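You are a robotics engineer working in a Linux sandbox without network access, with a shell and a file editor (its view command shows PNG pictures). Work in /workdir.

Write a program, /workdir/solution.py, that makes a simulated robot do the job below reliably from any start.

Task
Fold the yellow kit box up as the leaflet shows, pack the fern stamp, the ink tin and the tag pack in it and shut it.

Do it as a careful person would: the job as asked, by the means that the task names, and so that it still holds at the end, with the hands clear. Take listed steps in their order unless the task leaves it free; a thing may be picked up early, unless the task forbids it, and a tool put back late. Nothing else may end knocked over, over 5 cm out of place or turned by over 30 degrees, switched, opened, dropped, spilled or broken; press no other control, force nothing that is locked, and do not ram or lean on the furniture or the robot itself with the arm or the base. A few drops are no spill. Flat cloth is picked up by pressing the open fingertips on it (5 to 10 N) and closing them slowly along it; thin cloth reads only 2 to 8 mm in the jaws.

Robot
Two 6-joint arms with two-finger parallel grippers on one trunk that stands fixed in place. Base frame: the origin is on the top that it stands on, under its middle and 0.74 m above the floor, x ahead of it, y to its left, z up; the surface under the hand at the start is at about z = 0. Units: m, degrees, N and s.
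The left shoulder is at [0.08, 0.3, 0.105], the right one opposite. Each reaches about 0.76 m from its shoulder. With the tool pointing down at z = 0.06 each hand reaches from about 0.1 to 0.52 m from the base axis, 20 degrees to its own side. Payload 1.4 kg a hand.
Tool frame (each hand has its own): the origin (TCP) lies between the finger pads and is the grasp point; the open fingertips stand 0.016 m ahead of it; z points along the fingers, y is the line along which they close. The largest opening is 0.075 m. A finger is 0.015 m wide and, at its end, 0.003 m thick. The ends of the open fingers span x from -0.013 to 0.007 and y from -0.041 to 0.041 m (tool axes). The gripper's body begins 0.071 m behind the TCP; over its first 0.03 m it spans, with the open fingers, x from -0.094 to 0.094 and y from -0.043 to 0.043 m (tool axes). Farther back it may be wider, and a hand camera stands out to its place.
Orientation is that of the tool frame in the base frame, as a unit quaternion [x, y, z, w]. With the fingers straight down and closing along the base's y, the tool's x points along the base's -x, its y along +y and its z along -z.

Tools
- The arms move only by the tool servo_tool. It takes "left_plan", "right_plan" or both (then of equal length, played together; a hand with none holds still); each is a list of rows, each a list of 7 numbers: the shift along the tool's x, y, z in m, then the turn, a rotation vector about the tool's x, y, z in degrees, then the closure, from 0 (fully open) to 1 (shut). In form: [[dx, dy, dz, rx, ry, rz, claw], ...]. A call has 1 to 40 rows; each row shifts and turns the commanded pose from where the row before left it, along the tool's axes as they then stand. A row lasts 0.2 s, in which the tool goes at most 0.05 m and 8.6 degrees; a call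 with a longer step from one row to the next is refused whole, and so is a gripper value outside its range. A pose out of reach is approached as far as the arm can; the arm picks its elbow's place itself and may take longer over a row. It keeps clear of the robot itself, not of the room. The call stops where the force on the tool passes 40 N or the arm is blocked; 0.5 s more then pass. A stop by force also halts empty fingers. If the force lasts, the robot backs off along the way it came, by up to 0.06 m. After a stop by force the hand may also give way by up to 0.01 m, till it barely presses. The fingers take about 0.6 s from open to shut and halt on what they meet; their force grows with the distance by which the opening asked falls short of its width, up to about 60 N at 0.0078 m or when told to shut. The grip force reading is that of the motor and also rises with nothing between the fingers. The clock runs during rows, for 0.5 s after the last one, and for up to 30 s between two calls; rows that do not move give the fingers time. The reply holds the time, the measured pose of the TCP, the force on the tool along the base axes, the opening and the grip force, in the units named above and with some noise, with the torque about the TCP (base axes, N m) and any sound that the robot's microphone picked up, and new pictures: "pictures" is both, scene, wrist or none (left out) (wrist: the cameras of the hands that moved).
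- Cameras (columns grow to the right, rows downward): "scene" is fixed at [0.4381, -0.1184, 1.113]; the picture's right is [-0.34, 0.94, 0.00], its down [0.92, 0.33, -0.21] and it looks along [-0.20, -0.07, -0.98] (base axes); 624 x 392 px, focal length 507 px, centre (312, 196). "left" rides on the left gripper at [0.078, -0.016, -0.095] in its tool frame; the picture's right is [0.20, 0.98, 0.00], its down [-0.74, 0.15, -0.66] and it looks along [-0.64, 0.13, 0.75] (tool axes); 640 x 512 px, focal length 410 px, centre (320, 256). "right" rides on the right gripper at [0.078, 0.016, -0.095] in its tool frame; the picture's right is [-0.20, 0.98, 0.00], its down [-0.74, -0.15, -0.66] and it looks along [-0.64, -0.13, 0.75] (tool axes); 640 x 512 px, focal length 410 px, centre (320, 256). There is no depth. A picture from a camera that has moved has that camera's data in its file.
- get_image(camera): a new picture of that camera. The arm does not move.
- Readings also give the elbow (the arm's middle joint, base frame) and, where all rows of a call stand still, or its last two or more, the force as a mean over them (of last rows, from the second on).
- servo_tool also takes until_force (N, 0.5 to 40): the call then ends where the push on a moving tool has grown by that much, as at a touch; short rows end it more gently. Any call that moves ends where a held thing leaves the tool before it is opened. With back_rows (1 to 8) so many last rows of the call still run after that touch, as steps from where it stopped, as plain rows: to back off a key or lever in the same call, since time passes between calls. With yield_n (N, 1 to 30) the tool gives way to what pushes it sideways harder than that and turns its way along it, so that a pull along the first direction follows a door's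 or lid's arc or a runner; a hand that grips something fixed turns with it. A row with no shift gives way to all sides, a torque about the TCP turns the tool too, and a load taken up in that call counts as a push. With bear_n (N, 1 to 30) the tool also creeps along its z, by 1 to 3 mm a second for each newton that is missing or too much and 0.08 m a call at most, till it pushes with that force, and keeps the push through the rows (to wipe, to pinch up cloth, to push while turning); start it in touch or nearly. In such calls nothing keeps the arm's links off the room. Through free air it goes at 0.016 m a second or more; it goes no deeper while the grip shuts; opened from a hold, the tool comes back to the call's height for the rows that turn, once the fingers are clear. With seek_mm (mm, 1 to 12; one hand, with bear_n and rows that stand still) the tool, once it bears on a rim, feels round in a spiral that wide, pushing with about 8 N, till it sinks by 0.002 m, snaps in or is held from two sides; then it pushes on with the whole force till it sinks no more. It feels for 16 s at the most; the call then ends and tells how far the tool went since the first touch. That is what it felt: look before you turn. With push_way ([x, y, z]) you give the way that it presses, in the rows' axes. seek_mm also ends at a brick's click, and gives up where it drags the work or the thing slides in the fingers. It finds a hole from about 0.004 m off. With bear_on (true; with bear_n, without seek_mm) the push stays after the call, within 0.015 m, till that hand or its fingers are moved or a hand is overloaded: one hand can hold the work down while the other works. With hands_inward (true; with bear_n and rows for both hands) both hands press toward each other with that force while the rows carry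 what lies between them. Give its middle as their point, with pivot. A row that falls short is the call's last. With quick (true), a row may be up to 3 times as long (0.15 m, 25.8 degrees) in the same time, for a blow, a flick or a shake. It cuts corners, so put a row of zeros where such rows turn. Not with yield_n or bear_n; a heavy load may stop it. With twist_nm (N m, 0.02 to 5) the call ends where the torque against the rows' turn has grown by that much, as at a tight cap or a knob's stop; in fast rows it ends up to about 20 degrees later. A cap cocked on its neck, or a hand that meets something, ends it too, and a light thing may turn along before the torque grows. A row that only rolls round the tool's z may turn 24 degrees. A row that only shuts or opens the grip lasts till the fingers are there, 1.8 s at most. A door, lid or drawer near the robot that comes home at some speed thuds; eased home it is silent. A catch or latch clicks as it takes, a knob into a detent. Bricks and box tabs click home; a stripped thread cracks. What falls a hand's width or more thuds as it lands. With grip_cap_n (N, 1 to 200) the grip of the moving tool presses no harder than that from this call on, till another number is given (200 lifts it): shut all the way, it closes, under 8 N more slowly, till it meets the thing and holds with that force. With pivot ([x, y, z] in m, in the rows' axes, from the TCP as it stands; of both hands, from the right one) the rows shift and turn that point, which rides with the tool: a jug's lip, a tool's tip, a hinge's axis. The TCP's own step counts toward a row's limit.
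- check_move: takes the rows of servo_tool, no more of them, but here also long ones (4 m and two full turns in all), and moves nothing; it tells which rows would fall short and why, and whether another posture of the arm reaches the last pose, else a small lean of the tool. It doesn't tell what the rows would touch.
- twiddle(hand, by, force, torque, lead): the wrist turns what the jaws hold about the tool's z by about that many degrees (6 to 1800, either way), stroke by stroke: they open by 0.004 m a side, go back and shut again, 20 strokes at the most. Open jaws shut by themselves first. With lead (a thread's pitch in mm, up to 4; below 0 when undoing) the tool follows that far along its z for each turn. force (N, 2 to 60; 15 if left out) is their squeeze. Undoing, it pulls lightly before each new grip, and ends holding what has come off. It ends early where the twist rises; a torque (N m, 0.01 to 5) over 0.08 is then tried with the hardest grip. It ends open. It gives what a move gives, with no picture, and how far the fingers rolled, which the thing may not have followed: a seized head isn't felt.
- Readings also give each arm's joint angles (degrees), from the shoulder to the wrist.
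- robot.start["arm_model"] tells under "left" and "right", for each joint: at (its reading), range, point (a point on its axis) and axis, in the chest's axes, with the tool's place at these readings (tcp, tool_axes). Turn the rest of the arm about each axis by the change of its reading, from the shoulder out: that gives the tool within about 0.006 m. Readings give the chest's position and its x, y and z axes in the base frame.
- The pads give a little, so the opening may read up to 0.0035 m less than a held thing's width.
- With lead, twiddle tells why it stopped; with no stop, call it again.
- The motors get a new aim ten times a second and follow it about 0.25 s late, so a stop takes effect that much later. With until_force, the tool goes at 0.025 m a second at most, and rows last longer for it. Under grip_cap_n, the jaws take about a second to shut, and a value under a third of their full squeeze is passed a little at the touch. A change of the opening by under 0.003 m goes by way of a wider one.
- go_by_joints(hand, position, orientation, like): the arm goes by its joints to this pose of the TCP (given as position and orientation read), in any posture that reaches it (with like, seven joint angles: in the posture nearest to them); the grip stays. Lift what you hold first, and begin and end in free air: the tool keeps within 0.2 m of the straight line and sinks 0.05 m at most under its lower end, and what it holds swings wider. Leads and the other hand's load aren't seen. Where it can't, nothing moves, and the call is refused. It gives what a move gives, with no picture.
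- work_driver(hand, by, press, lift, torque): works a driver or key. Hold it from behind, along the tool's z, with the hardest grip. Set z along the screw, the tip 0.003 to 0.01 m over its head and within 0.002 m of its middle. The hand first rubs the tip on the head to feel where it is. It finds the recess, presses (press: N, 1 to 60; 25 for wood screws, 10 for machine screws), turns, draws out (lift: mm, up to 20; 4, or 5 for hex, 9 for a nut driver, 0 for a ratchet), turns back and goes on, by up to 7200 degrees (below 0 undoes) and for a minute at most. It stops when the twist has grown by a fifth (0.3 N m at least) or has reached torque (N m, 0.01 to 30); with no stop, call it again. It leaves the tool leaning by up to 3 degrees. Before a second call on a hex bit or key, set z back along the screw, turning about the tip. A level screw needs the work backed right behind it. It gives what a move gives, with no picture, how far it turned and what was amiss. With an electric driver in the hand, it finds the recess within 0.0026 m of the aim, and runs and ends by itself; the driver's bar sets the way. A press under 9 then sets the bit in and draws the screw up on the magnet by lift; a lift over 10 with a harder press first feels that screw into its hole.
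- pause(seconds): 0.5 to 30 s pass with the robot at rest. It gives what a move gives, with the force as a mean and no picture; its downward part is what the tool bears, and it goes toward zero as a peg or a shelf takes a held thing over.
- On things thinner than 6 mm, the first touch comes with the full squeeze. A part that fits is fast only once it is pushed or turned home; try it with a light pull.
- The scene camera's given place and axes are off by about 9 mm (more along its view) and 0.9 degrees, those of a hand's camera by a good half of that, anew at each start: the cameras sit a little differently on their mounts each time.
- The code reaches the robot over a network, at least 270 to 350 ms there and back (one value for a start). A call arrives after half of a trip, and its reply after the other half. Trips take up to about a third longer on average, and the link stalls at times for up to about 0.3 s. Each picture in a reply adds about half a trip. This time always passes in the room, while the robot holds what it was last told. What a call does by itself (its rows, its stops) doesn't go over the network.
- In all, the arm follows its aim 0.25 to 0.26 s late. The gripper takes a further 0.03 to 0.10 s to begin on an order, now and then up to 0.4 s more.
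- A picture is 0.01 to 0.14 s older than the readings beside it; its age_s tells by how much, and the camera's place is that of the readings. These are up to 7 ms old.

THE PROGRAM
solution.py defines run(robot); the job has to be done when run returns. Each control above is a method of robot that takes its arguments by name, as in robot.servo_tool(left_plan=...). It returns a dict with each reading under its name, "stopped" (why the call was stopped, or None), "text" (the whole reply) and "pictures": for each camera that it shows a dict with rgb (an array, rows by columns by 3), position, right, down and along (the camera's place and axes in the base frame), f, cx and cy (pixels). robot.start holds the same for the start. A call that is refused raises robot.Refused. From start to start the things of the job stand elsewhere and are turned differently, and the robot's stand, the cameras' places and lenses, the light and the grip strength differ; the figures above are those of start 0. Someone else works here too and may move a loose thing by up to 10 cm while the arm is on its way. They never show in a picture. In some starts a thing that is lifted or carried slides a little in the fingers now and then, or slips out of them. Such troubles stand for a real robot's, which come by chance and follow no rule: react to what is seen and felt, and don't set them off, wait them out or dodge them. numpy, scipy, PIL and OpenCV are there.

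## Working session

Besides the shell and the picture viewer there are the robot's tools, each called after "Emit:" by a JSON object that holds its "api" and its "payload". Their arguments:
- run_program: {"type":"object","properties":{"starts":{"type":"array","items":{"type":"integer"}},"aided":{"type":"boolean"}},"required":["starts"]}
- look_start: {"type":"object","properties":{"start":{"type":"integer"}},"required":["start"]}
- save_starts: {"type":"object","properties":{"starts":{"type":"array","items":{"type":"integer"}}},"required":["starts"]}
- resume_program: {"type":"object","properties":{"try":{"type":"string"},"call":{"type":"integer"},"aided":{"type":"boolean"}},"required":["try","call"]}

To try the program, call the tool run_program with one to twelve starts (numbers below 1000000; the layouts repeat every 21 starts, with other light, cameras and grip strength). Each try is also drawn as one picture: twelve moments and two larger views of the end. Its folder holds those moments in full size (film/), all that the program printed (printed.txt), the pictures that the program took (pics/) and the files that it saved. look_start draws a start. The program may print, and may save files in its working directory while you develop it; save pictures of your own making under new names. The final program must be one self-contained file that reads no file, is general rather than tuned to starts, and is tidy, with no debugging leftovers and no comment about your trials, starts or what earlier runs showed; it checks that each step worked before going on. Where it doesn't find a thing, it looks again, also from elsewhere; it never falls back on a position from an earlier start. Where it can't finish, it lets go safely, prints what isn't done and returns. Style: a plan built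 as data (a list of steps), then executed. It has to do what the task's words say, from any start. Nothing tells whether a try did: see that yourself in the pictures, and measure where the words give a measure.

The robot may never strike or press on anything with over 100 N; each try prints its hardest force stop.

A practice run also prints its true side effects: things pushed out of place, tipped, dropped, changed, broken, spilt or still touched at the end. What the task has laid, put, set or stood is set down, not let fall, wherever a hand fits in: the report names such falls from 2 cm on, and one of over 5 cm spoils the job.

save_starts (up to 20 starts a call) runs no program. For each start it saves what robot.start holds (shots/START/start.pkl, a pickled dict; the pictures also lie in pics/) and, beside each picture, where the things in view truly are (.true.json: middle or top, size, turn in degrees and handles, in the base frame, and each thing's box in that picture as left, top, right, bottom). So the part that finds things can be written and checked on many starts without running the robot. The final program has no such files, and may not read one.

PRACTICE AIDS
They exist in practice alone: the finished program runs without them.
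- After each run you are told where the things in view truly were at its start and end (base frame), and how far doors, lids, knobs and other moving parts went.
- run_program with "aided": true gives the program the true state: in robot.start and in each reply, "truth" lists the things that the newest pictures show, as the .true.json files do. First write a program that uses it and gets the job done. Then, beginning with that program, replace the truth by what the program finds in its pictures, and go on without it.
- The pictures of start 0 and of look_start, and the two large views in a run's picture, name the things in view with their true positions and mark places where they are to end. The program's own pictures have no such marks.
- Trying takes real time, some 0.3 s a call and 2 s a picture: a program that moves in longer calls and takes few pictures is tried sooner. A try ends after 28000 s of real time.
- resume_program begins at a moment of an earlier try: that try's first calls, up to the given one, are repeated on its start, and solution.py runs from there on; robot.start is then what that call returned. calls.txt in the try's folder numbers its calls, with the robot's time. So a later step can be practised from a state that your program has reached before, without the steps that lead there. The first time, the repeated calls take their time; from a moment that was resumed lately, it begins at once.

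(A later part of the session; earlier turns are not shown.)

```bash
cd /workdir; wc -l src/*.py; cat src/a_head.py
```

```text
  310 src/a_head.py
  132 src/b_model.py
  412 src/c_vision.py
  210 src/d_job.py
  189 src/e_fold.py
   49 src/z_plan.py
 1302 total
"""Fold the kit box, pack the three goods into it and shut it.

Lengths are in mm, angles in degrees and forces in N.  The box frame lies in the
middle of the box's base, with x toward its right side, y toward the lid and z up.
"""
from typing import NamedTuple

import cv2
import numpy as np
from scipy.spatial.transform import Rotation

X, Y, Z = np.eye(3)
ZERO = np.zeros(3)
HANDS = ("left", "right")
SIDE = {"left": 1, "right": -1}
OTHER = {"left": "right", "right": "left"}


class Failure(Exception):
    """A step cannot be carried out."""


# ---------------------------------------------------------------- geometry

def sin(angle):
    return np.sin(np.radians(angle))


def cos(angle):
    return np.cos(np.radians(angle))


def atan2(y, x):
    return np.degrees(np.arctan2(y, x))


def wrap(angle, period=360):
    return (angle + period / 2) % period - period / 2


def vec(*values):
    return np.array(values, float)


def unit(v):
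    return np.asarray(v, float) / np.linalg.norm(v)


def rot_x(angle):
    c, s = cos(angle), sin(angle)
    return np.array([[1, 0, 0], [0, c, -s], [0, s, c]])


def rot_y(angle):
    c, s = cos(angle), sin(angle)
    return np.array([[c, 0, s], [0, 1, 0], [-s, 0, c]])


def rot_z(angle):
    c, s = cos(angle), sin(angle)
    return np.array([[c, -s, 0], [s, c, 0], [0, 0, 1]])


def turn(rotvec):
    return Rotation.from_rotvec(np.radians(rotvec)).as_matrix()


def rotvec_of(matrix):
    return np.degrees(Rotation.from_matrix(matrix).as_rotvec())


def frame(z, x):
    """Axes with the given z and with x as near to the given one as can be."""
    z = unit(z)
    x = unit(np.asarray(x, float) - z * (z @ x))
    return np.column_stack([x, np.cross(z, x), z])


def orthonormal(matrix):
    u, _, v = np.linalg.svd(matrix)
    return u @ v


# ---------------------------------------------------------------- the arms

JOINT_RANGE = np.array([[-148, 173], [-88, 118], [2, 175], [-88, 88], [2, 178], [-118, 118]], float)
JOINT_STIFFNESS = vec(63, 85, 80, 11, 11, 10) * 1000    # N mm / rad
JOINT_FRICTION = vec(.17, .48, .38, .17, .26, .26)      # how far a joint trails its command
UPPER_ARM, FOREARM, WRIST = vec(0, 0, 264), vec(245, 0, 60), vec(74, 0, 0)
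WRIST_TO_TCP = vec(44, 0, 166.3)                        # tool axes
MOST_GIVE = 125                                         # an arm this far behind its command is not yet blocked
FINGERTIP = 16
OPEN = 75


def arm_base(hand):
    return vec(60, 300 * SIDE[hand], 105)


def arm_links(hand, q):
    """Shoulder, elbow, both wrist points and TCP, and the tool's axes."""
    side = SIDE[hand]
    axes = rot_z(-side * q[0])
    points = [arm_base(hand) + 20 * axes[:, 0]]
    for pitch, link in ((q[1], UPPER_ARM), (q[2] - 90, FOREARM), (q[3], WRIST)):
        axes = axes @ rot_y(pitch)
        points.append(points[-1] + axes @ link)
    axes = axes @ rot_z(side * (q[4] - 90)) @ rot_x(-side * q[5]) @ rot_y(90)
    return points + [points[-1] + axes @ WRIST_TO_TCP], axes


def forward(hand, q):
    points, axes = arm_links(hand, q)
    return points[-1], axes


def inverse(hand, tcp, axes):
    """Joint angles for a pose, and their margin to the limits (below 0: out of reach)."""
    side = SIDE[hand]
    wrist = tcp - axes @ WRIST_TO_TCP - arm_base(hand)
    azimuth = atan2(wrist[1], wrist[0])
    local = rot_z(-azimuth) @ axes @ rot_y(-90)
    pitch = atan2(-local[2, 0], local[0, 0])
    yaw = np.degrees(np.arcsin(np.clip(local[1, 0], -1, 1)))
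    rest = rot_z(-yaw) @ rot_y(-pitch) @ local
    out = np.hypot(*wrist[:2]) - 20 - WRIST[0] * cos(pitch)
    up = wrist[2] + WRIST[0] * sin(pitch)
    a, b = UPPER_ARM[2], np.linalg.norm(FOREARM)
    stretch = (out * out + up * up - a * a - b * b) / (2 * a * b)
    bend = np.degrees(np.arccos(np.clip(stretch, -1, 1)))
    shoulder = atan2(out, up) - atan2(b * sin(bend), a + b * cos(bend))
    elbow = bend + atan2(FOREARM[2], FOREARM[0])
    q = vec(-side * azimuth, shoulder, elbow, pitch - shoulder - elbow + 90,
            90 + side * yaw, -side * atan2(rest[2, 1], rest[1, 1]))
    return q, min((q - JOINT_RANGE[:, 0]).min(), (JOINT_RANGE[:, 1] - q).min(), (.97 - stretch) * 100)


def jacobian(hand, q, offset):
    """Shift of a point of the tool per radian of each joint."""
    def place(angles):
        tcp, axes = forward(hand, angles)
        return tcp + axes @ offset
    here = place(q)
    return np.column_stack([(place(q + .01 * d) - here) / np.radians(.01) for d in np.eye(6)])


def read_pose(reply, hand):
    return (np.array(reply[hand + "_position"]) * 1000,
            Rotation.from_quat(reply[hand + "_orientation"]).as_matrix())


def read_joints(reply, hand):
    return inverse(hand, *read_pose(reply, hand))[0]


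class Aim(NamedTuple):
    """Where a hand is meant to be and how hard it is meant to push."""
    point: np.ndarray           # a fingertip, or the middle between the two
    axes: np.ndarray
    opening: float = 0
    finger: float = 0           # the fingertip at point: 1 or -1 along the tool's y
    force: np.ndarray = ZERO
    squeeze: bool = False       # the jaws are told to shut, whatever their opening

    @property
    def offset(self):
        return vec(0, self.finger * self.opening / 2, FINGERTIP)

    @property
    def tcp(self):
        return self.point - self.axes @ self.offset

    def but(self, shift=ZERO, **changes):
        return self._replace(point=self.point + shift, **changes)

    def joints(self, hand):
        """The joint angles to ask for, so that the soft arm gives the force at the point."""
        aim = self
        hinge = unit(np.cross(Z, arm_base(hand) - self.point))
        for _ in range(10):     # where the wrist falls short, the hand leans toward its shoulder
            q, margin = inverse(hand, aim.tcp, aim.axes)
            if margin > 2:
                break
            aim = aim.but(axes=turn(hinge * min(6, 2.5 - margin)) @ aim.axes)
        else:
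            raise Failure(f"the {hand} hand cannot reach {self.point.round()}")
        if self.force.any():
            q = q + np.degrees(jacobian(hand, q, self.offset).T @ self.force / JOINT_STIFFNESS)
        return q

    def toward(self, goal, share):
        start = self.tcp + self.axes @ self._replace(finger=goal.finger).offset
        return goal._replace(
            point=start + (goal.point - start) * share,
            axes=self.axes @ turn(rotvec_of(self.axes.T @ goal.axes) * share),
            opening=self.opening + (goal.opening - self.opening) * share,
            force=self.force + (goal.force - self.force) * share)


class Arms:
    """Moves the hands, making up for joint offsets, sag and friction."""

    def __init__(self, robot):
        self.robot = robot
        self.reply = robot.start
        self.offsets = {hand: np.zeros(6) for hand in HANDS}    # true minus read angles
        self.jaws = {hand: OPEN for hand in HANDS}
        self.command, self.aim, self.joints, self.sag, self.heading = {}, {}, {}, {}, {}
        self.heard = ""
        for hand in HANDS:
            self.rest(hand)

    def true_joints(self, hand):
        return read_joints(self.reply, hand) + self.offsets[hand]

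    def opening(self, hand):
        return self.reply[hand + "_width"] * 1000

    def force(self, hand):
        return np.array(self.reply[hand + "_contact_force"])

    def actual(self, hand):
        """Where the point that was last aimed has got to."""
        tcp, axes = forward(hand, self.true_joints(hand))
        return tcp + axes @ self.aim[hand].offset

    def rest(self, hand):
        """Take the pose that the hand has as its aim."""
        self.command[hand] = read_pose(self.reply, hand)
        self.joints[hand] = self.true_joints(hand)
        self.sag[hand] = self.heading[hand] = np.zeros(6)
        tcp, axes = forward(hand, self.joints[hand])
        self.aim[hand] = Aim(tcp + FINGERTIP * axes[:, 2], axes, self.jaws[hand])

    def move(self, paths, step=25, **options):
        """Lead the hands along straight lines through their aims, in step with each other."""
        paths = {hand: [path] if isinstance(path, Aim) else path for hand, path in paths.items()}
        rows = {hand: [] for hand in paths}
        last = {hand: self.aim[hand] for hand in paths}
        for i in range(max(map(len, paths.values()))):
            goals = {hand: path[min(i, len(path) - 1)] for hand, path in paths.items()}
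            count = max(max(self._row_count(hand, last[hand].joints(hand), goal.joints(hand), step),
                            int(abs(goal.opening - last[hand].opening) * 2 / step))
                        for hand, goal in goals.items())
            for hand, goal in goals.items():
                for k in range(1, count + 1):
                    aim = last[hand].toward(goal, k / count)
                    rows[hand].append((aim.joints(hand), 0 if aim.squeeze else aim.opening))
            last = goals
        self._play(rows, last, options)

    def swing(self, goals):
        """Take the hands through free air to their aims by turning the joints evenly."""
        ends = {hand: goal.joints(hand) for hand, goal in goals.items()}
        count = 1
        while True:
            ways = {hand: np.linspace(self.joints[hand], end, count + 1) for hand, end in ends.items()}
            if all(self._row_count(hand, a, b, 35) == 1
                   for hand, way in ways.items() for a, b in zip(way, way[1:])):
                break
            count += 1 + count // 6
        self._play({hand: [(q, 0 if goal.squeeze else goal.opening) for q in ways[hand][1:]]
                    for hand, goal in goals.items()}, goals, {})

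    def settle(self, hands, within=1.5):
        """In free air, work off what the hands lack to their aims."""
        for _ in range(3):
            off = [h for h in hands if np.linalg.norm(self.actual(h) - self.aim[h].point) > within]
            if not off:
                return
            for hand in off:
                asked = inverse(hand, *self.command[hand])[0] - JOINT_FRICTION * self.heading[hand]
                self.sag[hand] = np.clip(asked - read_joints(self.reply, hand), -2.5, 2.5)
            self.move({hand: self.aim[hand] for hand in off})

    def wait(self, seconds):
        self._receive(self.robot.pause(seconds=seconds))

    @staticmethod
    def _row_count(hand, start, end, step):
        (p, a), (q, b) = forward(hand, start), forward(hand, end)
        return int(max(np.linalg.norm(q - p) / step, np.linalg.norm(rotvec_of(a.T @ b)) / min(7, step / 2))) + 1

    def _row(self, hand, q, jaws):
        self.heading[hand] = np.clip(self.heading[hand] + (q - self.joints[hand]) / .25, -1, 1)
        self.joints[hand] = q
        q = q - self.offsets[hand] + self.sag[hand] + JOINT_FRICTION * self.heading[hand]
        goal, goal_axes = forward(hand, np.clip(q, JOINT_RANGE[:, 0] + .5, JOINT_RANGE[:, 1] - .5))
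        tcp, axes = self.command[hand]
        shift, twist = axes.T @ (goal - tcp), rotvec_of(axes.T @ goal_axes)
        scale = 1 / max(1, np.linalg.norm(shift) / 49, np.linalg.norm(twist) / 8.5)
        self.command[hand] = tcp + axes @ shift * scale, axes @ turn(twist * scale)
        if abs(jaws - self.jaws[hand]) > 3.2 or jaws in (0, OPEN):   # smaller changes open the jaws first
            self.jaws[hand] = jaws
        return [*(shift * scale / 1000).tolist(), *(twist * scale).tolist(),
                float(np.clip(1 - self.jaws[hand] / OPEN, 0, 1))]

    def _play(self, rows, goals, options):
        self.aim.update(goals)
        for first in range(0, max(map(len, rows.values())), 40):
            plans = {hand + "_plan": [self._row(hand, *row) for row in way[first:first + 40]]
                     for hand, way in rows.items()}
            self._receive(self.robot.servo_tool(**plans, **options))
            if self.reply["stopped"] or "out of reach" in self.reply["text"]:
                raise Failure(f"a move fell short: {self.reply['stopped'] or 'out of reach'}")

    def _receive(self, reply):
        self.reply = reply
        self.heard += reply["text"]
```

```bash
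cd /workdir; cat src/b_model.py src/c_vision.py
```

```text
# ---------------------------------------------------------------- shapes

CARD = 2.8
SIDE_X, SIDE_DEPTH = 86.8, 47.9
EAR_Y = 73.4
FRONT_Y, TOP_Y, INNER_Y, INNER_DEPTH = -76.9, -124.7, -131.4, 46.1
BACK_Y, LID_Y, FLAP_Y, FLAP_DEPTH = 76, 124.6, 267.7, 39
WING_X, WING_DEPTH = 81.7, 40
SLOTS = [[(a, -73), (a, -67.5), (b, -67.5), (b, -73)] for a, b in ((29, 66), (-66, -29))]
SIGN = {"left": -1, "right": 1}     # along the box's x


class Panel(NamedTuple):
    parent: str
    crease: tuple       # a point of its crease in the flat blank
    axis: tuple         # it folds up about this
    outline: list


def blank_panels():
    def mirrored(*half):
        return list(half) + [(-x, y) for x, y in reversed(half)]

    panels = {
        "base": Panel("", (0, 0), (1, 0), mirrored((SIDE_X, FRONT_Y), (SIDE_X, BACK_Y))),
        "front wall": Panel("base", (0, FRONT_Y), (-1, 0), mirrored((88, TOP_Y), (88, FRONT_Y))),
        "wall top": Panel("front wall", (0, TOP_Y), (-1, 0), mirrored((83.5, INNER_Y), (83.5, TOP_Y))),
        "inner wall": Panel("wall top", (0, INNER_Y), (-1, 0), mirrored(
            (30, -177.5), (32, -180.5), (63, -180.5), (65, -177.5), (80, -177.5), (83.5, INNER_Y))),
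        "back wall": Panel("base", (0, BACK_Y), (1, 0), mirrored((SIDE_X, BACK_Y), (SIDE_X, LID_Y))),
        "lid": Panel("back wall", (0, LID_Y), (1, 0), mirrored((WING_X, LID_Y), (WING_X, FLAP_Y))),
        "flap": Panel("lid", (0, FLAP_Y), (1, 0), mirrored((78, FLAP_Y), (65, FLAP_Y + FLAP_DEPTH)))}
    for name, sign in SIGN.items():
        def placed(*outline):
            return [(sign * x, y) for x, y in outline][::sign]

        panels[name + " side"] = Panel("base", (sign * SIDE_X, 0), (0, -sign), placed(
            (SIDE_X, -EAR_Y), (134.7, -EAR_Y), (134.7, EAR_Y), (SIDE_X, EAR_Y)))
        panels[name + " front ear"] = Panel(name + " side", (0, -EAR_Y), (-1, 0), placed(
            (89.5, -132.7), (122, -132.7), (132.7, -113), (132.7, -EAR_Y), (89.5, -EAR_Y)))
        panels[name + " back ear"] = Panel(name + " side", (0, EAR_Y), (1, 0), placed(
            (89.5, EAR_Y), (132.7, EAR_Y), (132.7, 110), (122, 128.2), (89.5, 128.2)))
        panels[name + " wing"] = Panel("lid", (sign * WING_X, 0), (0, -sign), placed(
            (WING_X, 130.5), (93, 134.3), (104.4, 145.6), (114.3, 159.8), (121.7, 176), (121.7, 246),
            (WING_X, 261.5)))
    return panels


PANELS = blank_panels()
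FOLDS = [name for name in PANELS if name not in ("base", "wall top")]   # the wall top goes with the inner wall


def panel_frames(folds):
    """For each panel, the turn and shift that take it from the flat blank to its place."""
    frames = {"base": (np.eye(3), vec(0, 0, 1.6))}
    for name, panel in PANELS.items():
        if panel.parent:
            angle = folds["inner wall" if name == "wall top" else name]
            fold = rot_x(panel.axis[0] * angle) if panel.axis[0] else rot_y(panel.axis[1] * angle)
            crease = vec(*panel.crease, 0)
            axes, shift = frames[panel.parent]
            frames[name] = axes @ fold, shift + axes @ (crease - fold @ crease)
    return frames


def panel_corners(folds):
    return [np.pad(PANELS[name].outline, ((0, 0), (0, 1))) @ axes.T + shift
            for name, (axes, shift) in panel_frames(folds).items()]


def rim_samples(name, spacing=3.5):
    """Rows of point, direction, outward direction and 'is a crease' along a panel's rim."""
    others = [np.array(panel.outline, "f4") for other, panel in PANELS.items() if other != name]
    rows = []
    for ring in [PANELS[name].outline] + (SLOTS if name == "base" else []):
        for start, end in zip(np.array(ring, float), np.roll(ring, -1, 0)):
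            length = np.linalg.norm(end - start)
            along = (end - start) / length
            out = vec(along[1], -along[0])
            count = int((length - 2) / spacing)
            for share in (np.arange(count) + .5) / max(count, 1):
                point = start + along * (1 + (length - 2) * share)
                crease = any(cv2.pointPolygonTest(o, tuple(point + .5 * out), False) > 0 for o in others)
                rows.append([*point, 0, *along, 0, *out, 0, crease])
    return np.array(rows)


def hull_planes(outline):
    hull = cv2.convexHull(np.array(outline, "f4"))[:, 0].astype(float)
    normals = np.array([unit((y, -x)) for x, y in np.roll(hull, -1, 0) - hull])
    return normals, (normals * hull).sum(1)


RIMS = {name: rim_samples(name) for name in PANELS}
HULLS = {name: hull_planes(panel.outline) for name, panel in PANELS.items()}

# Sections of a finger: tool z, least and greatest tool x, thickness.
FINGER_SECTIONS = [(16, -5.6, 6, 2.5), (8, -12.5, 6.5, 4), (-11, -29, 6.5, 7.5), (-24, -41, 6.5, 13),
                   (-34, -58, 7, 17.5), (-42, -90, 7, 22), (-60, -94, 7, 26)]
# The outline of a finger as its own camera sees it, from the pad.
FINGER_OUTLINE = np.array([(6.3, 18.5, -38), (6, 7.5, -11), (6, 2.9, 14.7), (5.7, 2.2, 16),
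                           (5.7, .1, 16), (-5.5, .1, 16), (-22.2, .2, -4), (-40.4, 1.6, -24)])


def block(xs, ys, zs):
    return np.array([(x, y, z) for x in xs for y in ys for z in zs], float)


def rod(start, end, radius):
    axes = frame(end - start, (.1, 1, .01))
    ring = np.array([axes @ (cos(a), sin(a), 0) for a in range(0, 360, 45)]) * radius
    return np.vstack([ring + start - axes[:, 2] * radius, ring + end + axes[:, 2] * radius])


def arm_shapes(hand, q, opening, whole=True):
    """Convex pieces of the gripper, and with whole of the rest of the arm too."""
    (shoulder, elbow, wrist, knuckle, tcp), axes = arm_links(hand, q)
    pieces = [block((-88, 0), (-48, 48), (-85, -60))]
    for sign in (1, -1):
        rings = [block((low, high), (sign * opening / 2, sign * (opening / 2 + thick)), (z,))
                 for z, low, high, thick in FINGER_SECTIONS]
        pieces += [np.vstack(pair) for pair in zip(rings, rings[1:])]
    if whole:
        camera_y = -16 * SIDE[hand]
        pieces += [block((-20, 98), (camera_y - 15, camera_y + 15), (-119, -92)),
                   rod(vec(-44, 0, -115), vec(-44, 0, -170), 32)]
    pieces = [piece @ axes.T + tcp for piece in pieces]
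    if whole:
        pieces += [rod(shoulder, elbow, 45), rod(elbow, wrist, 55), rod(wrist, knuckle, 48)]
    return pieces


# ---------------------------------------------------------------- pictures

class Camera(NamedTuple):
    axes: np.ndarray        # rows: right, down, along
    place: np.ndarray
    focal: float
    centre: np.ndarray

    def project(self, points):
        local = (points - self.place) @ self.axes.T
        return local[..., :2] / np.maximum(local[..., 2:], 1) * self.focal + self.centre

    def carried(self, axes, shift):
        """This camera after a turn about the origin and a shift."""
        return self._replace(axes=self.axes @ axes.T, place=axes @ self.place + shift)

    def within(self, axes, origin):
        """This camera as told in another frame."""
        return self.carried(axes.T, -axes.T @ origin)

    def nudged(self, error, pivot=None):
        pivot = self.place if pivot is None else pivot
        axes = turn(error[3:])
        return self.carried(axes, pivot - axes @ pivot + error[:3])

    def cover(self, shape, pieces):
        """The pixels that these convex pieces cover."""
        mask = np.zeros(shape, "u1")
        for piece in pieces:
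            piece = piece[(piece - self.place) @ self.axes[2] > 8]
            if len(piece) > 2:
                cv2.fillConvexPoly(mask, cv2.convexHull(self.project(piece).clip(-4000, 4000).round().astype("i4")), 1)
        return mask


class Shot:
    """A picture with the readings that go with it."""

    def __init__(self, name, picture, reply):
        self.name = name
        self.camera = Camera(orthonormal(np.array([picture[key] for key in ("right", "down", "along")])),
                             np.array(picture["position"]) * 1000, picture["f"],
                             vec(picture["cx"], picture["cy"]) - .5)
        self.joints = {hand: read_joints(reply, hand) for hand in HANDS}
        self.openings = {hand: reply[hand + "_width"] * 1000 for hand in HANDS}
        self.rgb = cv2.GaussianBlur(np.asarray(picture["rgb"], "f4"), (0, 0), .7)
        red, green, blue = cv2.split(self.rgb)
        self.yellow = np.clip(((np.minimum(red, green * 1.2) - blue) / (red + 6) - .42) / .2, 0, 1)
        self.light = (red + green) / 2 + 4
        self.hidden = np.zeros(self.light.shape, "u1")


def sample(image, pixels):
    pixels = pixels.astype("f4")
    return cv2.remap(image, pixels[..., 0], pixels[..., 1], cv2.INTER_LINEAR, borderMode=cv2.BORDER_REPLICATE)


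def grown(mask, pixels):
    return cv2.dilate(mask.astype("u1"), cv2.getStructuringElement(cv2.MORPH_ELLIPSE, (2 * pixels + 1,) * 2))


# ---------------------------------------------------------------- fitting edges

OUTLINE, CUT, SHADE = range(3)      # card before the room, a cut edge before card, card before card


class Edges(NamedTuple):
    pixels: np.ndarray
    normals: np.ndarray
    weights: np.ndarray
    kinds: np.ndarray
    points: np.ndarray = None       # in the flat blank
    panels: np.ndarray = None


def first_card(frames, eye, points, own, margin=0):
    """The share of the way from the eye to each point at which another panel is met."""
    nearest = np.full(len(points), np.inf)
    for index, (name, (axes, shift)) in enumerate(frames.items()):
        start, rays = (eye - shift) @ axes, (points - eye) @ axes
        normals, limits = HULLS[name]
        for face in (-CARD / 2, CARD / 2):
            share = (face - start[2]) / np.where(np.abs(rays[:, 2]) < 1e-9, 1e-9, rays[:, 2])
            spots = start[:2] + share[:, None] * rays[:, :2]
            met = (share > 0) & ((spots @ normals.T - limits).max(1) < margin) & (own != index)
            nearest = np.where(met, np.minimum(nearest, share), nearest)
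    return nearest


def box_edges(shot, camera, folds):
    """The edges of the box that a camera, told in the box frame, should show."""
    frames = panel_frames(folds)
    parts = []
    for index, (name, (axes, shift)) in enumerate(frames.items()):
        rim = RIMS[name]
        flat = rim[:, :3] + Z * np.sign((camera.place - shift) @ axes[:, 2]) * CARD / 2
        parts.append((flat, flat @ axes.T + shift, rim[:, 3:6] @ axes.T, rim[:, 6:9] @ axes.T,
                      rim[:, 9] > 0, np.full(len(rim), index)))
    columns = [np.concatenate(column) for column in zip(*parts)]
    pixels = camera.project(columns[1])
    seen = ((columns[1] - camera.place) @ camera.axes[2] > 25) \
        & (pixels > 3).all(1) & (pixels < np.array(shot.hidden.shape[::-1]) - 4).all(1)
    seen[seen] = shot.hidden[pixels[seen, 1].astype(int), pixels[seen, 0].astype(int)] == 0
    flat, points, along, out, crease, own, pixels = (column[seen] for column in columns + [pixels])

    distance = np.linalg.norm(points - camera.place, axis=1)
    scale = camera.focal / distance
    tangents = camera.project(points + along) - pixels
    lengths = np.linalg.norm(tangents, axis=1) + 1e-9
    normals = tangents[:, ::-1] * (1, -1) / lengths[:, None]
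    breadth = ((camera.project(points + out) - pixels) * normals).sum(1)
    normals *= np.sign(breadth)[:, None]
    beyond = points + normals @ camera.axes[:2] * (4 + 2 / scale)[:, None]
    backed = np.isfinite(first_card(frames, camera.place, beyond, own))
    cut_width = (out * (camera.place - points)).sum(1) / distance * CARD * scale
    kinds = np.where(backed, np.where(cut_width > 1.2, CUT, SHADE), OUTLINE)
    seen = (first_card(frames, camera.place, points, own, .5) > 1 - 2.5 / distance) \
        & (np.abs(breadth) > .12 * scale) & ~(backed & crease)
    return Edges(*(column[seen] for column in (pixels, normals, np.minimum(1, lengths / 1.5), kinds, flat, own)))


def profiles(image, edges, reach):
    """The image across each edge point."""
    pixels = edges.pixels[:, None] + edges.normals[:, None] * np.arange(-reach - 4, reach + 5)[:, None]
    aside = edges.normals[:, None, ::-1] * (-1.5, 1.5)
    return sum(sample(image, pixels + k * aside) for k in (-1, 0, 1)) / 3


def strongest(steps, belief):
    """The four likeliest edges of each profile: how likely each is, and where."""
    before, middle, after = steps[:, :-2], steps[:, 1:-1], steps[:, 2:]
    belief = np.minimum(2, belief[:, 1:-1]) * ((middle >= before) & (middle > after))
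    fine = np.clip(.5 * (before - after) / np.minimum(before - 2 * middle + after, -1e-6), -.5, .5)
    places = np.arange(middle.shape[1]) - middle.shape[1] // 2 + fine
    best = np.argsort(-belief, 1)[:, :4]
    return np.take_along_axis(belief, best, 1).clip(0, 1), np.take_along_axis(places, best, 1)


def card_steps(shot, edges, reach):
    if not len(edges.pixels):
        return np.zeros((0, 4)), np.zeros((0, 4))
    yellow, light = profiles(shot.yellow, edges, reach), profiles(shot.light, edges, reach)
    card = yellow * light
    drop = (card[:, 3:-5] - card[:, 5:-3]) / light[:, 1:-7]
    shade = 2 * np.abs(light[:, 3:-5] - light[:, 5:-3]) / (light[:, 3:-5] + light[:, 5:-3])
    shaded = edges.kinds[:, None] == SHADE
    belief = np.where(shaded, np.minimum(shade * 5 - .15, .7) * yellow[:, 7:-1], drop * 2.2 - .12)
    return strongest(np.where(shaded, shade, drop), belief * yellow[:, 1:-7])


class Match(NamedTuple):
    """Model edges beside the edges found near them."""
    weights: np.ndarray
    kinds: np.ndarray
    slopes: np.ndarray      # pixels across the edge per unit of each unknown
    belief: np.ndarray
    places: np.ndarray


class Fit(NamedTuple):
    score: float
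    values: np.ndarray
    information: np.ndarray
    share: float            # of the clear edges that were found


def slopes_of(pixels_at, values, edges):
    return np.column_stack([((pixels_at(values + .01 * d) - edges.pixels) * edges.normals).sum(1) / .01
                            for d in np.eye(len(values))])


def descend(match, values, change, widths):
    """Draw the model to the found edges, minding those within ever smaller widths."""
    for width in widths:
        pull = match.belief * np.exp(-.5 * ((match.places - (match.slopes @ change)[:, None]) / width) ** 2)
        total = pull.sum(1)
        goal = (pull * match.places).sum(1) / (total + 1e-9)
        trust = match.weights * total / (total + .15) / (2 * width * width)
        information = (match.slopes.T * trust) @ match.slopes + np.eye(len(values))
        change = np.linalg.solve(information, match.slopes.T @ (trust * goal) - values)
    found = match.weights * np.minimum(1, 1.5 * pull.max(1, initial=0))
    clear = match.kinds != SHADE
    score = found.sum() - .3 * match.weights[clear].sum() - 1.5 * ((values + change) ** 2).sum()
    return Fit(score, values + change, information, found[clear].sum() / (match.weights[clear].sum() + 3))


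def align(count, match_at, reach):
    """The best values of so many unknowns, each with a prior of 0 +- 1."""
    origin = np.zeros(count)
    match = match_at(origin, reach)
    widths = np.geomspace(.43 * reach, 3, 8)
    guesses = np.random.default_rng(0).normal(size=(48, count)) * .9
    guesses[:3] = 0
    rough = [descend(match, origin, guess, widths[i % 3:]) for i, guess in enumerate(guesses)]
    seeds = [origin]
    for fit in sorted(rough, key=lambda fit: -fit.score):
        apart = [np.abs(match.slopes @ (fit.values - seed)).sum() / (len(match.kinds) + 1) for seed in seeds]
        if len(seeds) < 4 and min(apart) > 2.5:
            seeds.append(fit.values)
    fits = []
    for values in seeds:
        for near, widths in ((24, (8, 6, 4, 3)), (10, (3, 2, 2)), (6, (1.5, 1.2, 1.2))):
            fit = descend(match_at(values, near), values, origin, widths)
            values = fit.values
        fits.append(fit)
    return max(fits, key=lambda fit: fit.score)


def mount_error(shot, mount):
    """How a hand's camera truly sits, from where it shows its own fingers."""
    spread = vec(4.5, 3.5, 5, .35, .35, .35)
    rows = [((start + (end - start) * share + Y * shot.openings[shot.name] / 2) * (1, sign, 1),
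             unit(end - start) * (sign, 1, sign))
            for sign in (1, -1) for start, end in zip(FINGER_OUTLINE, FINGER_OUTLINE[1:])
            for count in [max(3, int(np.linalg.norm(end - start)))] for share in (np.arange(count) + .5) / count]
    points, along = map(np.array, zip(*rows))

    def pixels_at(values, points=points):
        return mount.nudged(values * spread).project(points)

    def match_at(values, reach):
        pixels = pixels_at(values)
        normals = np.array([unit((-y, x)) for x, y in pixels_at(values, points + .1 * along) - pixels])
        edges = Edges(pixels, normals, np.ones(len(points)), np.full(len(points), OUTLINE))
        light = profiles(np.log(shot.light + 6), edges, reach)
        rise = light[:, 5:-3] - light[:, 3:-5]
        return Match(edges.weights, edges.kinds, slopes_of(pixels_at, values, edges),
                     *strongest(np.abs(rise), np.maximum(rise, -.5 * rise) * 4 - .15))

    return align(6, match_at, 60).values * spread


# ---------------------------------------------------------------- the table from above

CELL = 3
GRID_X, GRID_Y = np.arange(-60, 760, CELL), np.arange(-720, 560, CELL)


def cell_of(points):
    """Column and row in a map of the table."""
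    return (np.asarray(points)[..., 1::-1] - (GRID_Y[0], GRID_X[0])) / CELL


def from_above(image, camera, height=0, outside=0):
    """A picture laid out on a level plane: rows along x, columns along y."""
    x, y = np.meshgrid(GRID_X, GRID_Y, indexing="ij")
    pixels = camera.project(np.dstack([x, y, np.full(x.shape, height)])).astype("f4")
    return cv2.remap(image.astype("f4"), pixels[..., 0], pixels[..., 1], cv2.INTER_LINEAR, borderValue=outside)


def stencil(outlines, radius):
    """A small map, with the origin in its middle, in which the outlines are filled."""
    half = int(radius / CELL)
    mask = np.zeros((2 * half + 1,) * 2, "u1")
    for outline in outlines:
        cv2.fillPoly(mask, [(outline[:, 1::-1] / CELL + half).round().astype("i4")], 1)
    return mask


def overlap(chart, pattern):
    return cv2.filter2D(chart.astype("f4"), -1, pattern.astype("f4"), borderType=cv2.BORDER_CONSTANT)


# ---------------------------------------------------------------- keeping track

class Tracker:
    """Estimates the box's pose and folds together with the errors of the arms and cameras."""

    BOX, SCENE, ANGLES = np.arange(3), np.arange(3, 9), np.arange(21, 21 + len(FOLDS))
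    OFFSETS = {"left": np.arange(9, 15), "right": np.arange(15, 21)}
    OFFSET_SPREAD = vec(1, 1, 1, 2.2, 2.2, 2.2)
    SHOT_SPREAD = vec(.7, .7, .7, .25, .25, .25)

    def __init__(self, start):
        self.state = np.zeros(21 + len(FOLDS))
        spread = np.r_[30, 30, 5, 6, 6, 12, .6, .6, .6, self.OFFSET_SPREAD, self.OFFSET_SPREAD, [.3] * len(FOLDS)]
        self.cov = np.diag(spread ** 2)
        self.given_mounts = {}
        for hand in HANDS:
            tcp, axes = read_pose(start, hand)
            self.given_mounts[hand] = Shot(hand, start["pictures"][hand], start).camera.within(axes, tcp)
        self.mounts = dict(self.given_mounts)

    @property
    def pose(self):
        return self.state[self.BOX]

    @property
    def folds(self):
        return dict(zip(FOLDS, self.state[self.ANGLES]))

    def reset(self, indices, values, spread):
        self.state[indices] = values
        self.cov[indices] = 0
        self.cov[:, indices] = 0
        self.cov[indices, indices] = np.square(spread)

    def expect_pose(self, spread, pose=None):
        self.reset(self.BOX, self.pose if pose is None else pose, (spread, spread, spread / 3))

    def expect_folds(self, folds, spread=6):
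        for name, angle in folds.items():
            self.reset(self.ANGLES[FOLDS.index(name)], angle, spread)

    def camera(self, shot, state=None, error=np.zeros(6)):
        state = self.state if state is None else state
        if shot.name == "scene":
            return shot.camera.nudged(state[self.SCENE]).nudged(error, vec(*state[:2], 0))
        given = self.given_mounts[shot.name]
        axes = shot.camera.axes.T @ given.axes
        read = inverse(shot.name, shot.camera.place - axes @ given.place, axes)[0]
        tcp, axes = forward(shot.name, read + state[self.OFFSETS[shot.name]])
        return self.mounts[shot.name].carried(axes, tcp).nudged(error, tcp)

    def box_view(self, shot, state, error=np.zeros(6)):
        """The camera in the box frame, and the folds."""
        camera = self.camera(shot, state, error).within(rot_z(state[2]), vec(*state[:2], 0))
        return camera, dict(zip(FOLDS, state[self.ANGLES]))

    def mark_arms(self, shot):
        pieces = [piece for hand in HANDS for piece in arm_shapes(
            hand, shot.joints[hand] + self.state[self.OFFSETS[hand]], shot.openings[hand], hand != shot.name)]
        shot.hidden = grown(self.camera(shot).cover(shot.light.shape, pieces), 5)

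    def fit_mount(self, hand, shots):
        given = self.given_mounts[hand]
        self.mounts[hand] = given.nudged(np.median([mount_error(shot, given) for shot in shots], 0))

    def search(self, shot):
        """Find the box anywhere on the table by its outline; tells how much of it is yellow."""
        self.mark_arms(shot)
        camera = self.camera(shot)
        chart = from_above((shot.yellow - .5) * (1 - shot.hidden), camera)
        ray = vec(260, -80, 0) - camera.place
        best = (-np.inf,)
        for yaw in range(-180, 180, 3):
            corners = [outline @ rot_z(yaw).T for outline in panel_corners(self.folds)]
            inside = stencil([c - np.outer(c[:, 2] / ray[2], ray) for c in corners], 340).astype("f4")
            score = overlap(chart, 2 * inside - grown(inside, 4))
            row, column = np.unravel_index(score.argmax(), score.shape)
            if score.max() > best[0]:
                share = .5 + overlap(chart, inside)[row, column] / inside.sum()
                best = score.max(), (GRID_X[row], GRID_Y[column], yaw), share
        self.expect_pose(30, best[1])
        return best[2]

    def fit(self, shots, reach):
        size = len(self.state)
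        root = np.linalg.cholesky(self.cov + 1e-9 * np.eye(size))

        def match_one(number, shot, values, reach):
            def view(values):
                error = values[size + 6 * number:][:6] * self.SHOT_SPREAD
                return self.box_view(shot, self.state + root @ values[:size], error)

            def pixels_at(values):
                camera, folds = view(values)
                axes, shifts = (np.array(part)[edges.panels] for part in zip(*panel_frames(folds).values()))
                return camera.project(np.einsum("nij,nj->ni", axes, edges.points) + shifts)

            edges = box_edges(shot, *view(values))
            return edges.weights, edges.kinds, slopes_of(pixels_at, values, edges), *card_steps(shot, edges, reach)

        def match_at(values, reach):
            parts = [match_one(number, shot, values, reach) for number, shot in enumerate(shots)]
            return Match(*map(np.concatenate, zip(*parts)))

        fit = align(size + 6 * len(shots), match_at, reach)
        prior = np.eye(len(fit.values))
        cov = np.linalg.inv(prior + (fit.information - prior) / 4)[:size, :size]   # neighbouring points err alike
        return fit, self.state + root @ fit.values[:size], root @ cov @ root.T

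    def support(self, shots, state):
        """How well the pictures bear out a state, by its edges and by its area."""
        total = 0
        for shot in shots:
            camera, folds = self.box_view(shot, state)
            edges = box_edges(shot, camera, folds)
            belief, places = card_steps(shot, edges, 6)
            found = np.minimum(1, 1.5 * (belief * np.exp(-.5 * (places / 2.2) ** 2)).max(1, initial=0))
            total += edges.weights @ (found - .3 * (edges.kinds != SHADE))
            area = camera.cover(shot.light.shape, panel_corners(folds)) > shot.hidden
            total += (shot.yellow[area] - .5).sum() / 60
        return total

    def update(self, shots, doubts=(), reach=50):
        """Fit the estimate to pictures; doubts lists, fold by fold, other states worth trying."""
        for shot in shots:
            self.mark_arms(shot)
        for indices in self.OFFSETS.values():
            self.cov[indices, indices] += (.03 * self.OFFSET_SPREAD) ** 2
        fit, state, cov = self.fit(shots, reach)
        better = {}
        for options in doubts:
            states = [state] + [self.with_folds(state, option) for option in options]
            choice = np.argmax([self.support(shots, s) - 4 * (s is not state) for s in states])
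            if choice:
                state = states[choice]
                better.update(options[choice - 1])
        if better:
            self.expect_folds(better, 4)
            fit, state, cov = self.fit(shots, reach)
        if fit.share > .5:
            self.state, self.cov = state, cov
        return fit.share

    def with_folds(self, state, folds):
        state = state.copy()
        state[self.ANGLES[[FOLDS.index(name) for name in folds]]] = list(folds.values())
        return state
```

```bash
cd /workdir; cat src/d_job.py
```

```text
# ---------------------------------------------------------------- the job

def lean(toward, angle):
    """The way the fingers point when the hand's top leans so far toward a level direction."""
    return -cos(angle) * Z - sin(angle) * unit(toward)


def sweep(name, angles):
    return [{name: angle} for angle in angles]


class Job:
    """The robot, and what it knows about the box."""

    WATCH = {"left": ((-60, 200, 150), -40), "right": ((-100, -140, 150), 25)}   # place and heading

    def __init__(self, robot):
        self.robot = robot
        self.arms = Arms(robot)
        self.tracker = Tracker(robot.start)
        self.obstacles = None
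        self.lane = -100            # the y at which the box has room on both sides

    @property
    def folds(self):
        return self.tracker.folds

    @property
    def axes(self):
        return rot_z(self.tracker.pose[2])

    def point(self, local):
        return vec(*self.tracker.pose[:2], 0) + self.axes @ local

    def aim(self, point, pointing, camera_side, opening=0, finger=ZERO, force=ZERO, squeeze=False):
        """An aim told in the box frame; finger picks the fingertip that lies that way."""
        axes = frame(pointing, camera_side)
        return Aim(self.point(point), self.axes @ axes, opening, np.sign(axes[:, 1] @ finger),
                   self.axes @ force, squeeze)

    def shoot(self, name):
        return Shot(name, self.robot.get_image(camera=name)["pictures"][name], self.arms.reply)

    def learn(self, shots, doubts=(), reach=50):
        seen = self.tracker.update(shots, doubts, reach) > .5
        self.arms.offsets = {hand: self.tracker.state[where] for hand, where in Tracker.OFFSETS.items()}
        return seen

    def glance(self, *hands):
        """Take the box's place anew from hands that are about to work on it."""
        before = self.tracker.pose.copy()
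        self.tracker.expect_pose(5)
        if not self.learn([self.shoot(hand) for hand in hands]) \
                or np.linalg.norm(self.tracker.pose - before) > 20:
            raise Failure("the box is not where it was")

    def watch(self, hand, centre=None):
        """The aim from which a hand overlooks the work."""
        if centre is None:
            centre = vec(max(self.tracker.pose[0], 270), self.tracker.pose[1], 0)
        place, heading = self.WATCH[hand]
        back = -rot_z(heading)[:, 0]
        return Aim(np.clip(centre, (240, -160, 0), (350, -20, 0)) + place, frame(lean(back, 12), back))

    def stand_back(self, hands=HANDS):
        self.arms.swing({hand: self.watch(hand) for hand in hands})

    def inspect(self, expected=None, doubts=()):
        """Step back and measure the box with all three cameras; search for it if need be."""
        self.stand_back()
        self.arms.wait(.5)
        shots = [self.shoot(name) for name in ("scene", *HANDS)]
        self.tracker.expect_folds(expected or {})
        self.tracker.expect_pose(12)
        if not self.learn(shots, doubts):
            self.tracker.search(shots[0])
            if not self.learn(shots, doubts):
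                raise Failure("the box cannot be made out")

    def let_go(self):
        """Take the pressure off, open the hands and lift them clear."""
        arms = self.arms
        for hand in HANDS:
            arms.rest(hand)
        arms.move({hand: [arms.aim[hand].but(opening=min(OPEN, arms.opening(hand) + 16))] * 3 for hand in HANDS})
        for hand in sorted(HANDS, key=lambda hand: -arms.aim[hand].point[2]):
            aim = arms.aim[hand]
            out = aim.but(-aim.axes[:, 2] * np.clip(100 - aim.point[2], 0, 60))
            arms.move({hand: [out, out.but(Z * max(0, 150 - out.point[2]))]})
            arms.rest(hand)


# ---------------------------------------------------------------- finding and placing the blank

WORK_X, WORK_YAW = 280, -90         # the box is folded with its lid away from the robot
TABLE_X = 425                       # the table reaches at least this far
BLANK_MIDDLE = 55 * Y


def obstacle_map(job, shot):
    """What stands on the table besides the blank."""
    camera = job.tracker.camera(shot)
    x, y = np.meshgrid(GRID_X, GRID_Y, indexing="ij")
    blank = grown(camera.cover(shot.light.shape, [
        outline @ job.axes.T + job.point(ZERO) for outline in panel_corners(job.folds)]), 2)
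    free_view = from_above(shot.hidden | blank, camera, outside=1) == 0
    colour = np.log(from_above(shot.rgb, camera) + 5)
    colour -= np.median(colour[free_view & (np.abs(x - 240) < 170) & (np.abs(y + 80) < 220)], 0)
    things = ((np.ptp(colour, axis=2) > .3) | (colour.mean(2) < -.36)) & (x < TABLE_X)
    things |= (from_above(shot.yellow, camera) > .5) & (x < TABLE_X + 40)
    things = cv2.morphologyEx((things & free_view).astype("u1"), cv2.MORPH_OPEN, np.ones((4, 4)))
    return cv2.morphologyEx(things, cv2.MORPH_CLOSE, np.ones((15, 15))) > 0


def find_blank(job, attempt):
    """Find the blank from above, then learn the errors of the arms and cameras on it."""
    arms, tracker = job.arms, job.tracker
    aside = {"left": (330, 330 + 30 * attempt, 200), "right": (170 - 40 * attempt, -620, 200)}
    for hand, place in aside.items():
        back = (arm_base(hand) - place) * (1, 1, 0)
        aside[hand] = Aim(vec(*place), frame(lean(back, 25), back), OPEN)
    arms.move({hand: arms.aim[hand].but(50 * Z) for hand in HANDS})
    arms.swing(aside)
    scene = job.shoot("scene")
    if tracker.search(scene) < .7 or not job.learn([scene], reach=24):
        raise Failure("the flat box is not to be seen")
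    for hand in HANDS:
        shots = []
        nearest = next(y for y in range(60 * SIDE[hand] - 40, 900, 10)
                       if np.linalg.norm((job.point(y * Y) - arm_base(hand))[:2]) > 255)
        for target, height, swivel in ((0, 130, 0), (70, 90, -30), (30, 70, 35)):
            centre = job.point((nearest + target) * Y)
            back = unit((arm_base(hand) - centre) * (1, 1, 0))
            camera_side = rot_z(swivel * SIDE[hand]) @ back
            view = Aim(centre + 20 * camera_side + height * Z, frame(lean(back, 16), camera_side), OPEN)
            if not shots:
                arms.swing({hand: view.but(50 * Z)})
            arms.move({hand: [view] * 3})
            shots.append(job.shoot(hand))
        tracker.fit_mount(hand, shots)
        if not job.learn(shots, reach=110):
            raise Failure(f"the {hand} hand's camera does not make out the box")
        arms.move({hand: view.but(80 * Z)})
        arms.swing({hand: job.watch(hand).but(70 * Y * (hand == "left"))})
    job.obstacles = obstacle_map(job, scene)
    blocked = job.obstacles[(GRID_X > 150) & (GRID_X < TABLE_X)].sum(0) > 3
    job.lane = np.clip(GRID_Y[blocked & (GRID_Y > 30)].min(initial=400) - 235, -115, -80)


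def route(job, goal):
    """Poses that take the blank to a goal with the least rubbing on what stands about."""
    start = job.tracker.pose
    angle = wrap(goal[2] - start[2])
    yaws = start[2] + angle * np.r_[0, 0, np.linspace(0, 1, int(abs(angle) / 7) + 2), 1, 1]
    xs, ys = GRID_X[::2], GRID_Y[::2]
    steps = np.arange(-8, 9)
    cost = (xs[:, None] - start[0]) ** 2. + (ys - start[1]) ** 2.
    costs = []
    for yaw in yaws:
        for axis in (0, 1):
            cost = np.min([np.roll(cost, k, axis) + .25 * k * k for k in steps], 0)
        outline = stencil([corners @ rot_z(yaw).T for corners in panel_corners(job.folds)], 360)
        rubbing = overlap(job.obstacles, sum(grown(outline, cells) / cells for cells in (2, 5, 9)))[::2, ::2]
        beyond = xs + (rot_z(yaw) @ BLANK_MIDDLE)[0] - (TABLE_X - 45)
        cost = cost + rubbing + 20 * np.maximum(beyond, 0)[:, None]
        costs.append(cost)
    poses = [vec(*goal[:2], yaws[-1])]
    for yaw, cost in zip(yaws[::-1], costs[::-1]):
        away = ((xs[:, None] - poses[0][0]) ** 2 + (ys - poses[0][1]) ** 2) / (2 * CELL) ** 2
        row, column = np.unravel_index((cost + .25 * away).argmin(), cost.shape)
        poses.insert(0, vec(xs[row], ys[column], yaw))
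    poses = np.array([start] + poses)
    poses[1:-1] = (poses[:-2] + 2 * poses[1:-1] + poses[2:]) / 4
    return poses


def slide(job, poses, y=0, camera_side=-Y):
    """Hold the box by its right side wall and slide it through the poses."""
    arms, hand = job.arms, "right"

    def astride(height, opening, x=SIDE_X):
        return job.aim((x, y, height), -Z, camera_side, opening)

    middle = SIDE_X + 30 * cos(job.folds["right side"])
    arms.swing({hand: astride(110, 44, middle)})
    job.glance(hand)
    arms.move({hand: astride(62, 44, middle)}, grip_cap_n=30)
    arms.settle([hand])
    arms.move({hand: [astride(14, 44, middle), astride(14, 20, middle)] + [astride(14, 0)] * 3}, step=14)
    if not 1 < arms.opening(hand) + 1 < 8:
        raise Failure("the side wall is not in the hand")
    path = []
    for pose in poses:
        job.tracker.expect_pose(10, pose)
        path.append(astride(17, 0))
    arms.move({hand: path}, step=8)
    arms.move({hand: [astride(14, 0), astride(14, 20, SIDE_X + 3), astride(14, 44, middle),
                      astride(110, 44, middle)]}, step=14)
    job.inspect({"right side": job.folds["right side"]})


def lies_at(job, x, within):
    pose = job.tracker.pose
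    return np.abs(pose[:2] - (x, job.lane)).max() < within and abs(wrap(pose[2] - WORK_YAW)) < within / 3


def turn_blank(job, attempt):
    slide(job, route(job, (WORK_X, job.lane, WORK_YAW)))
```

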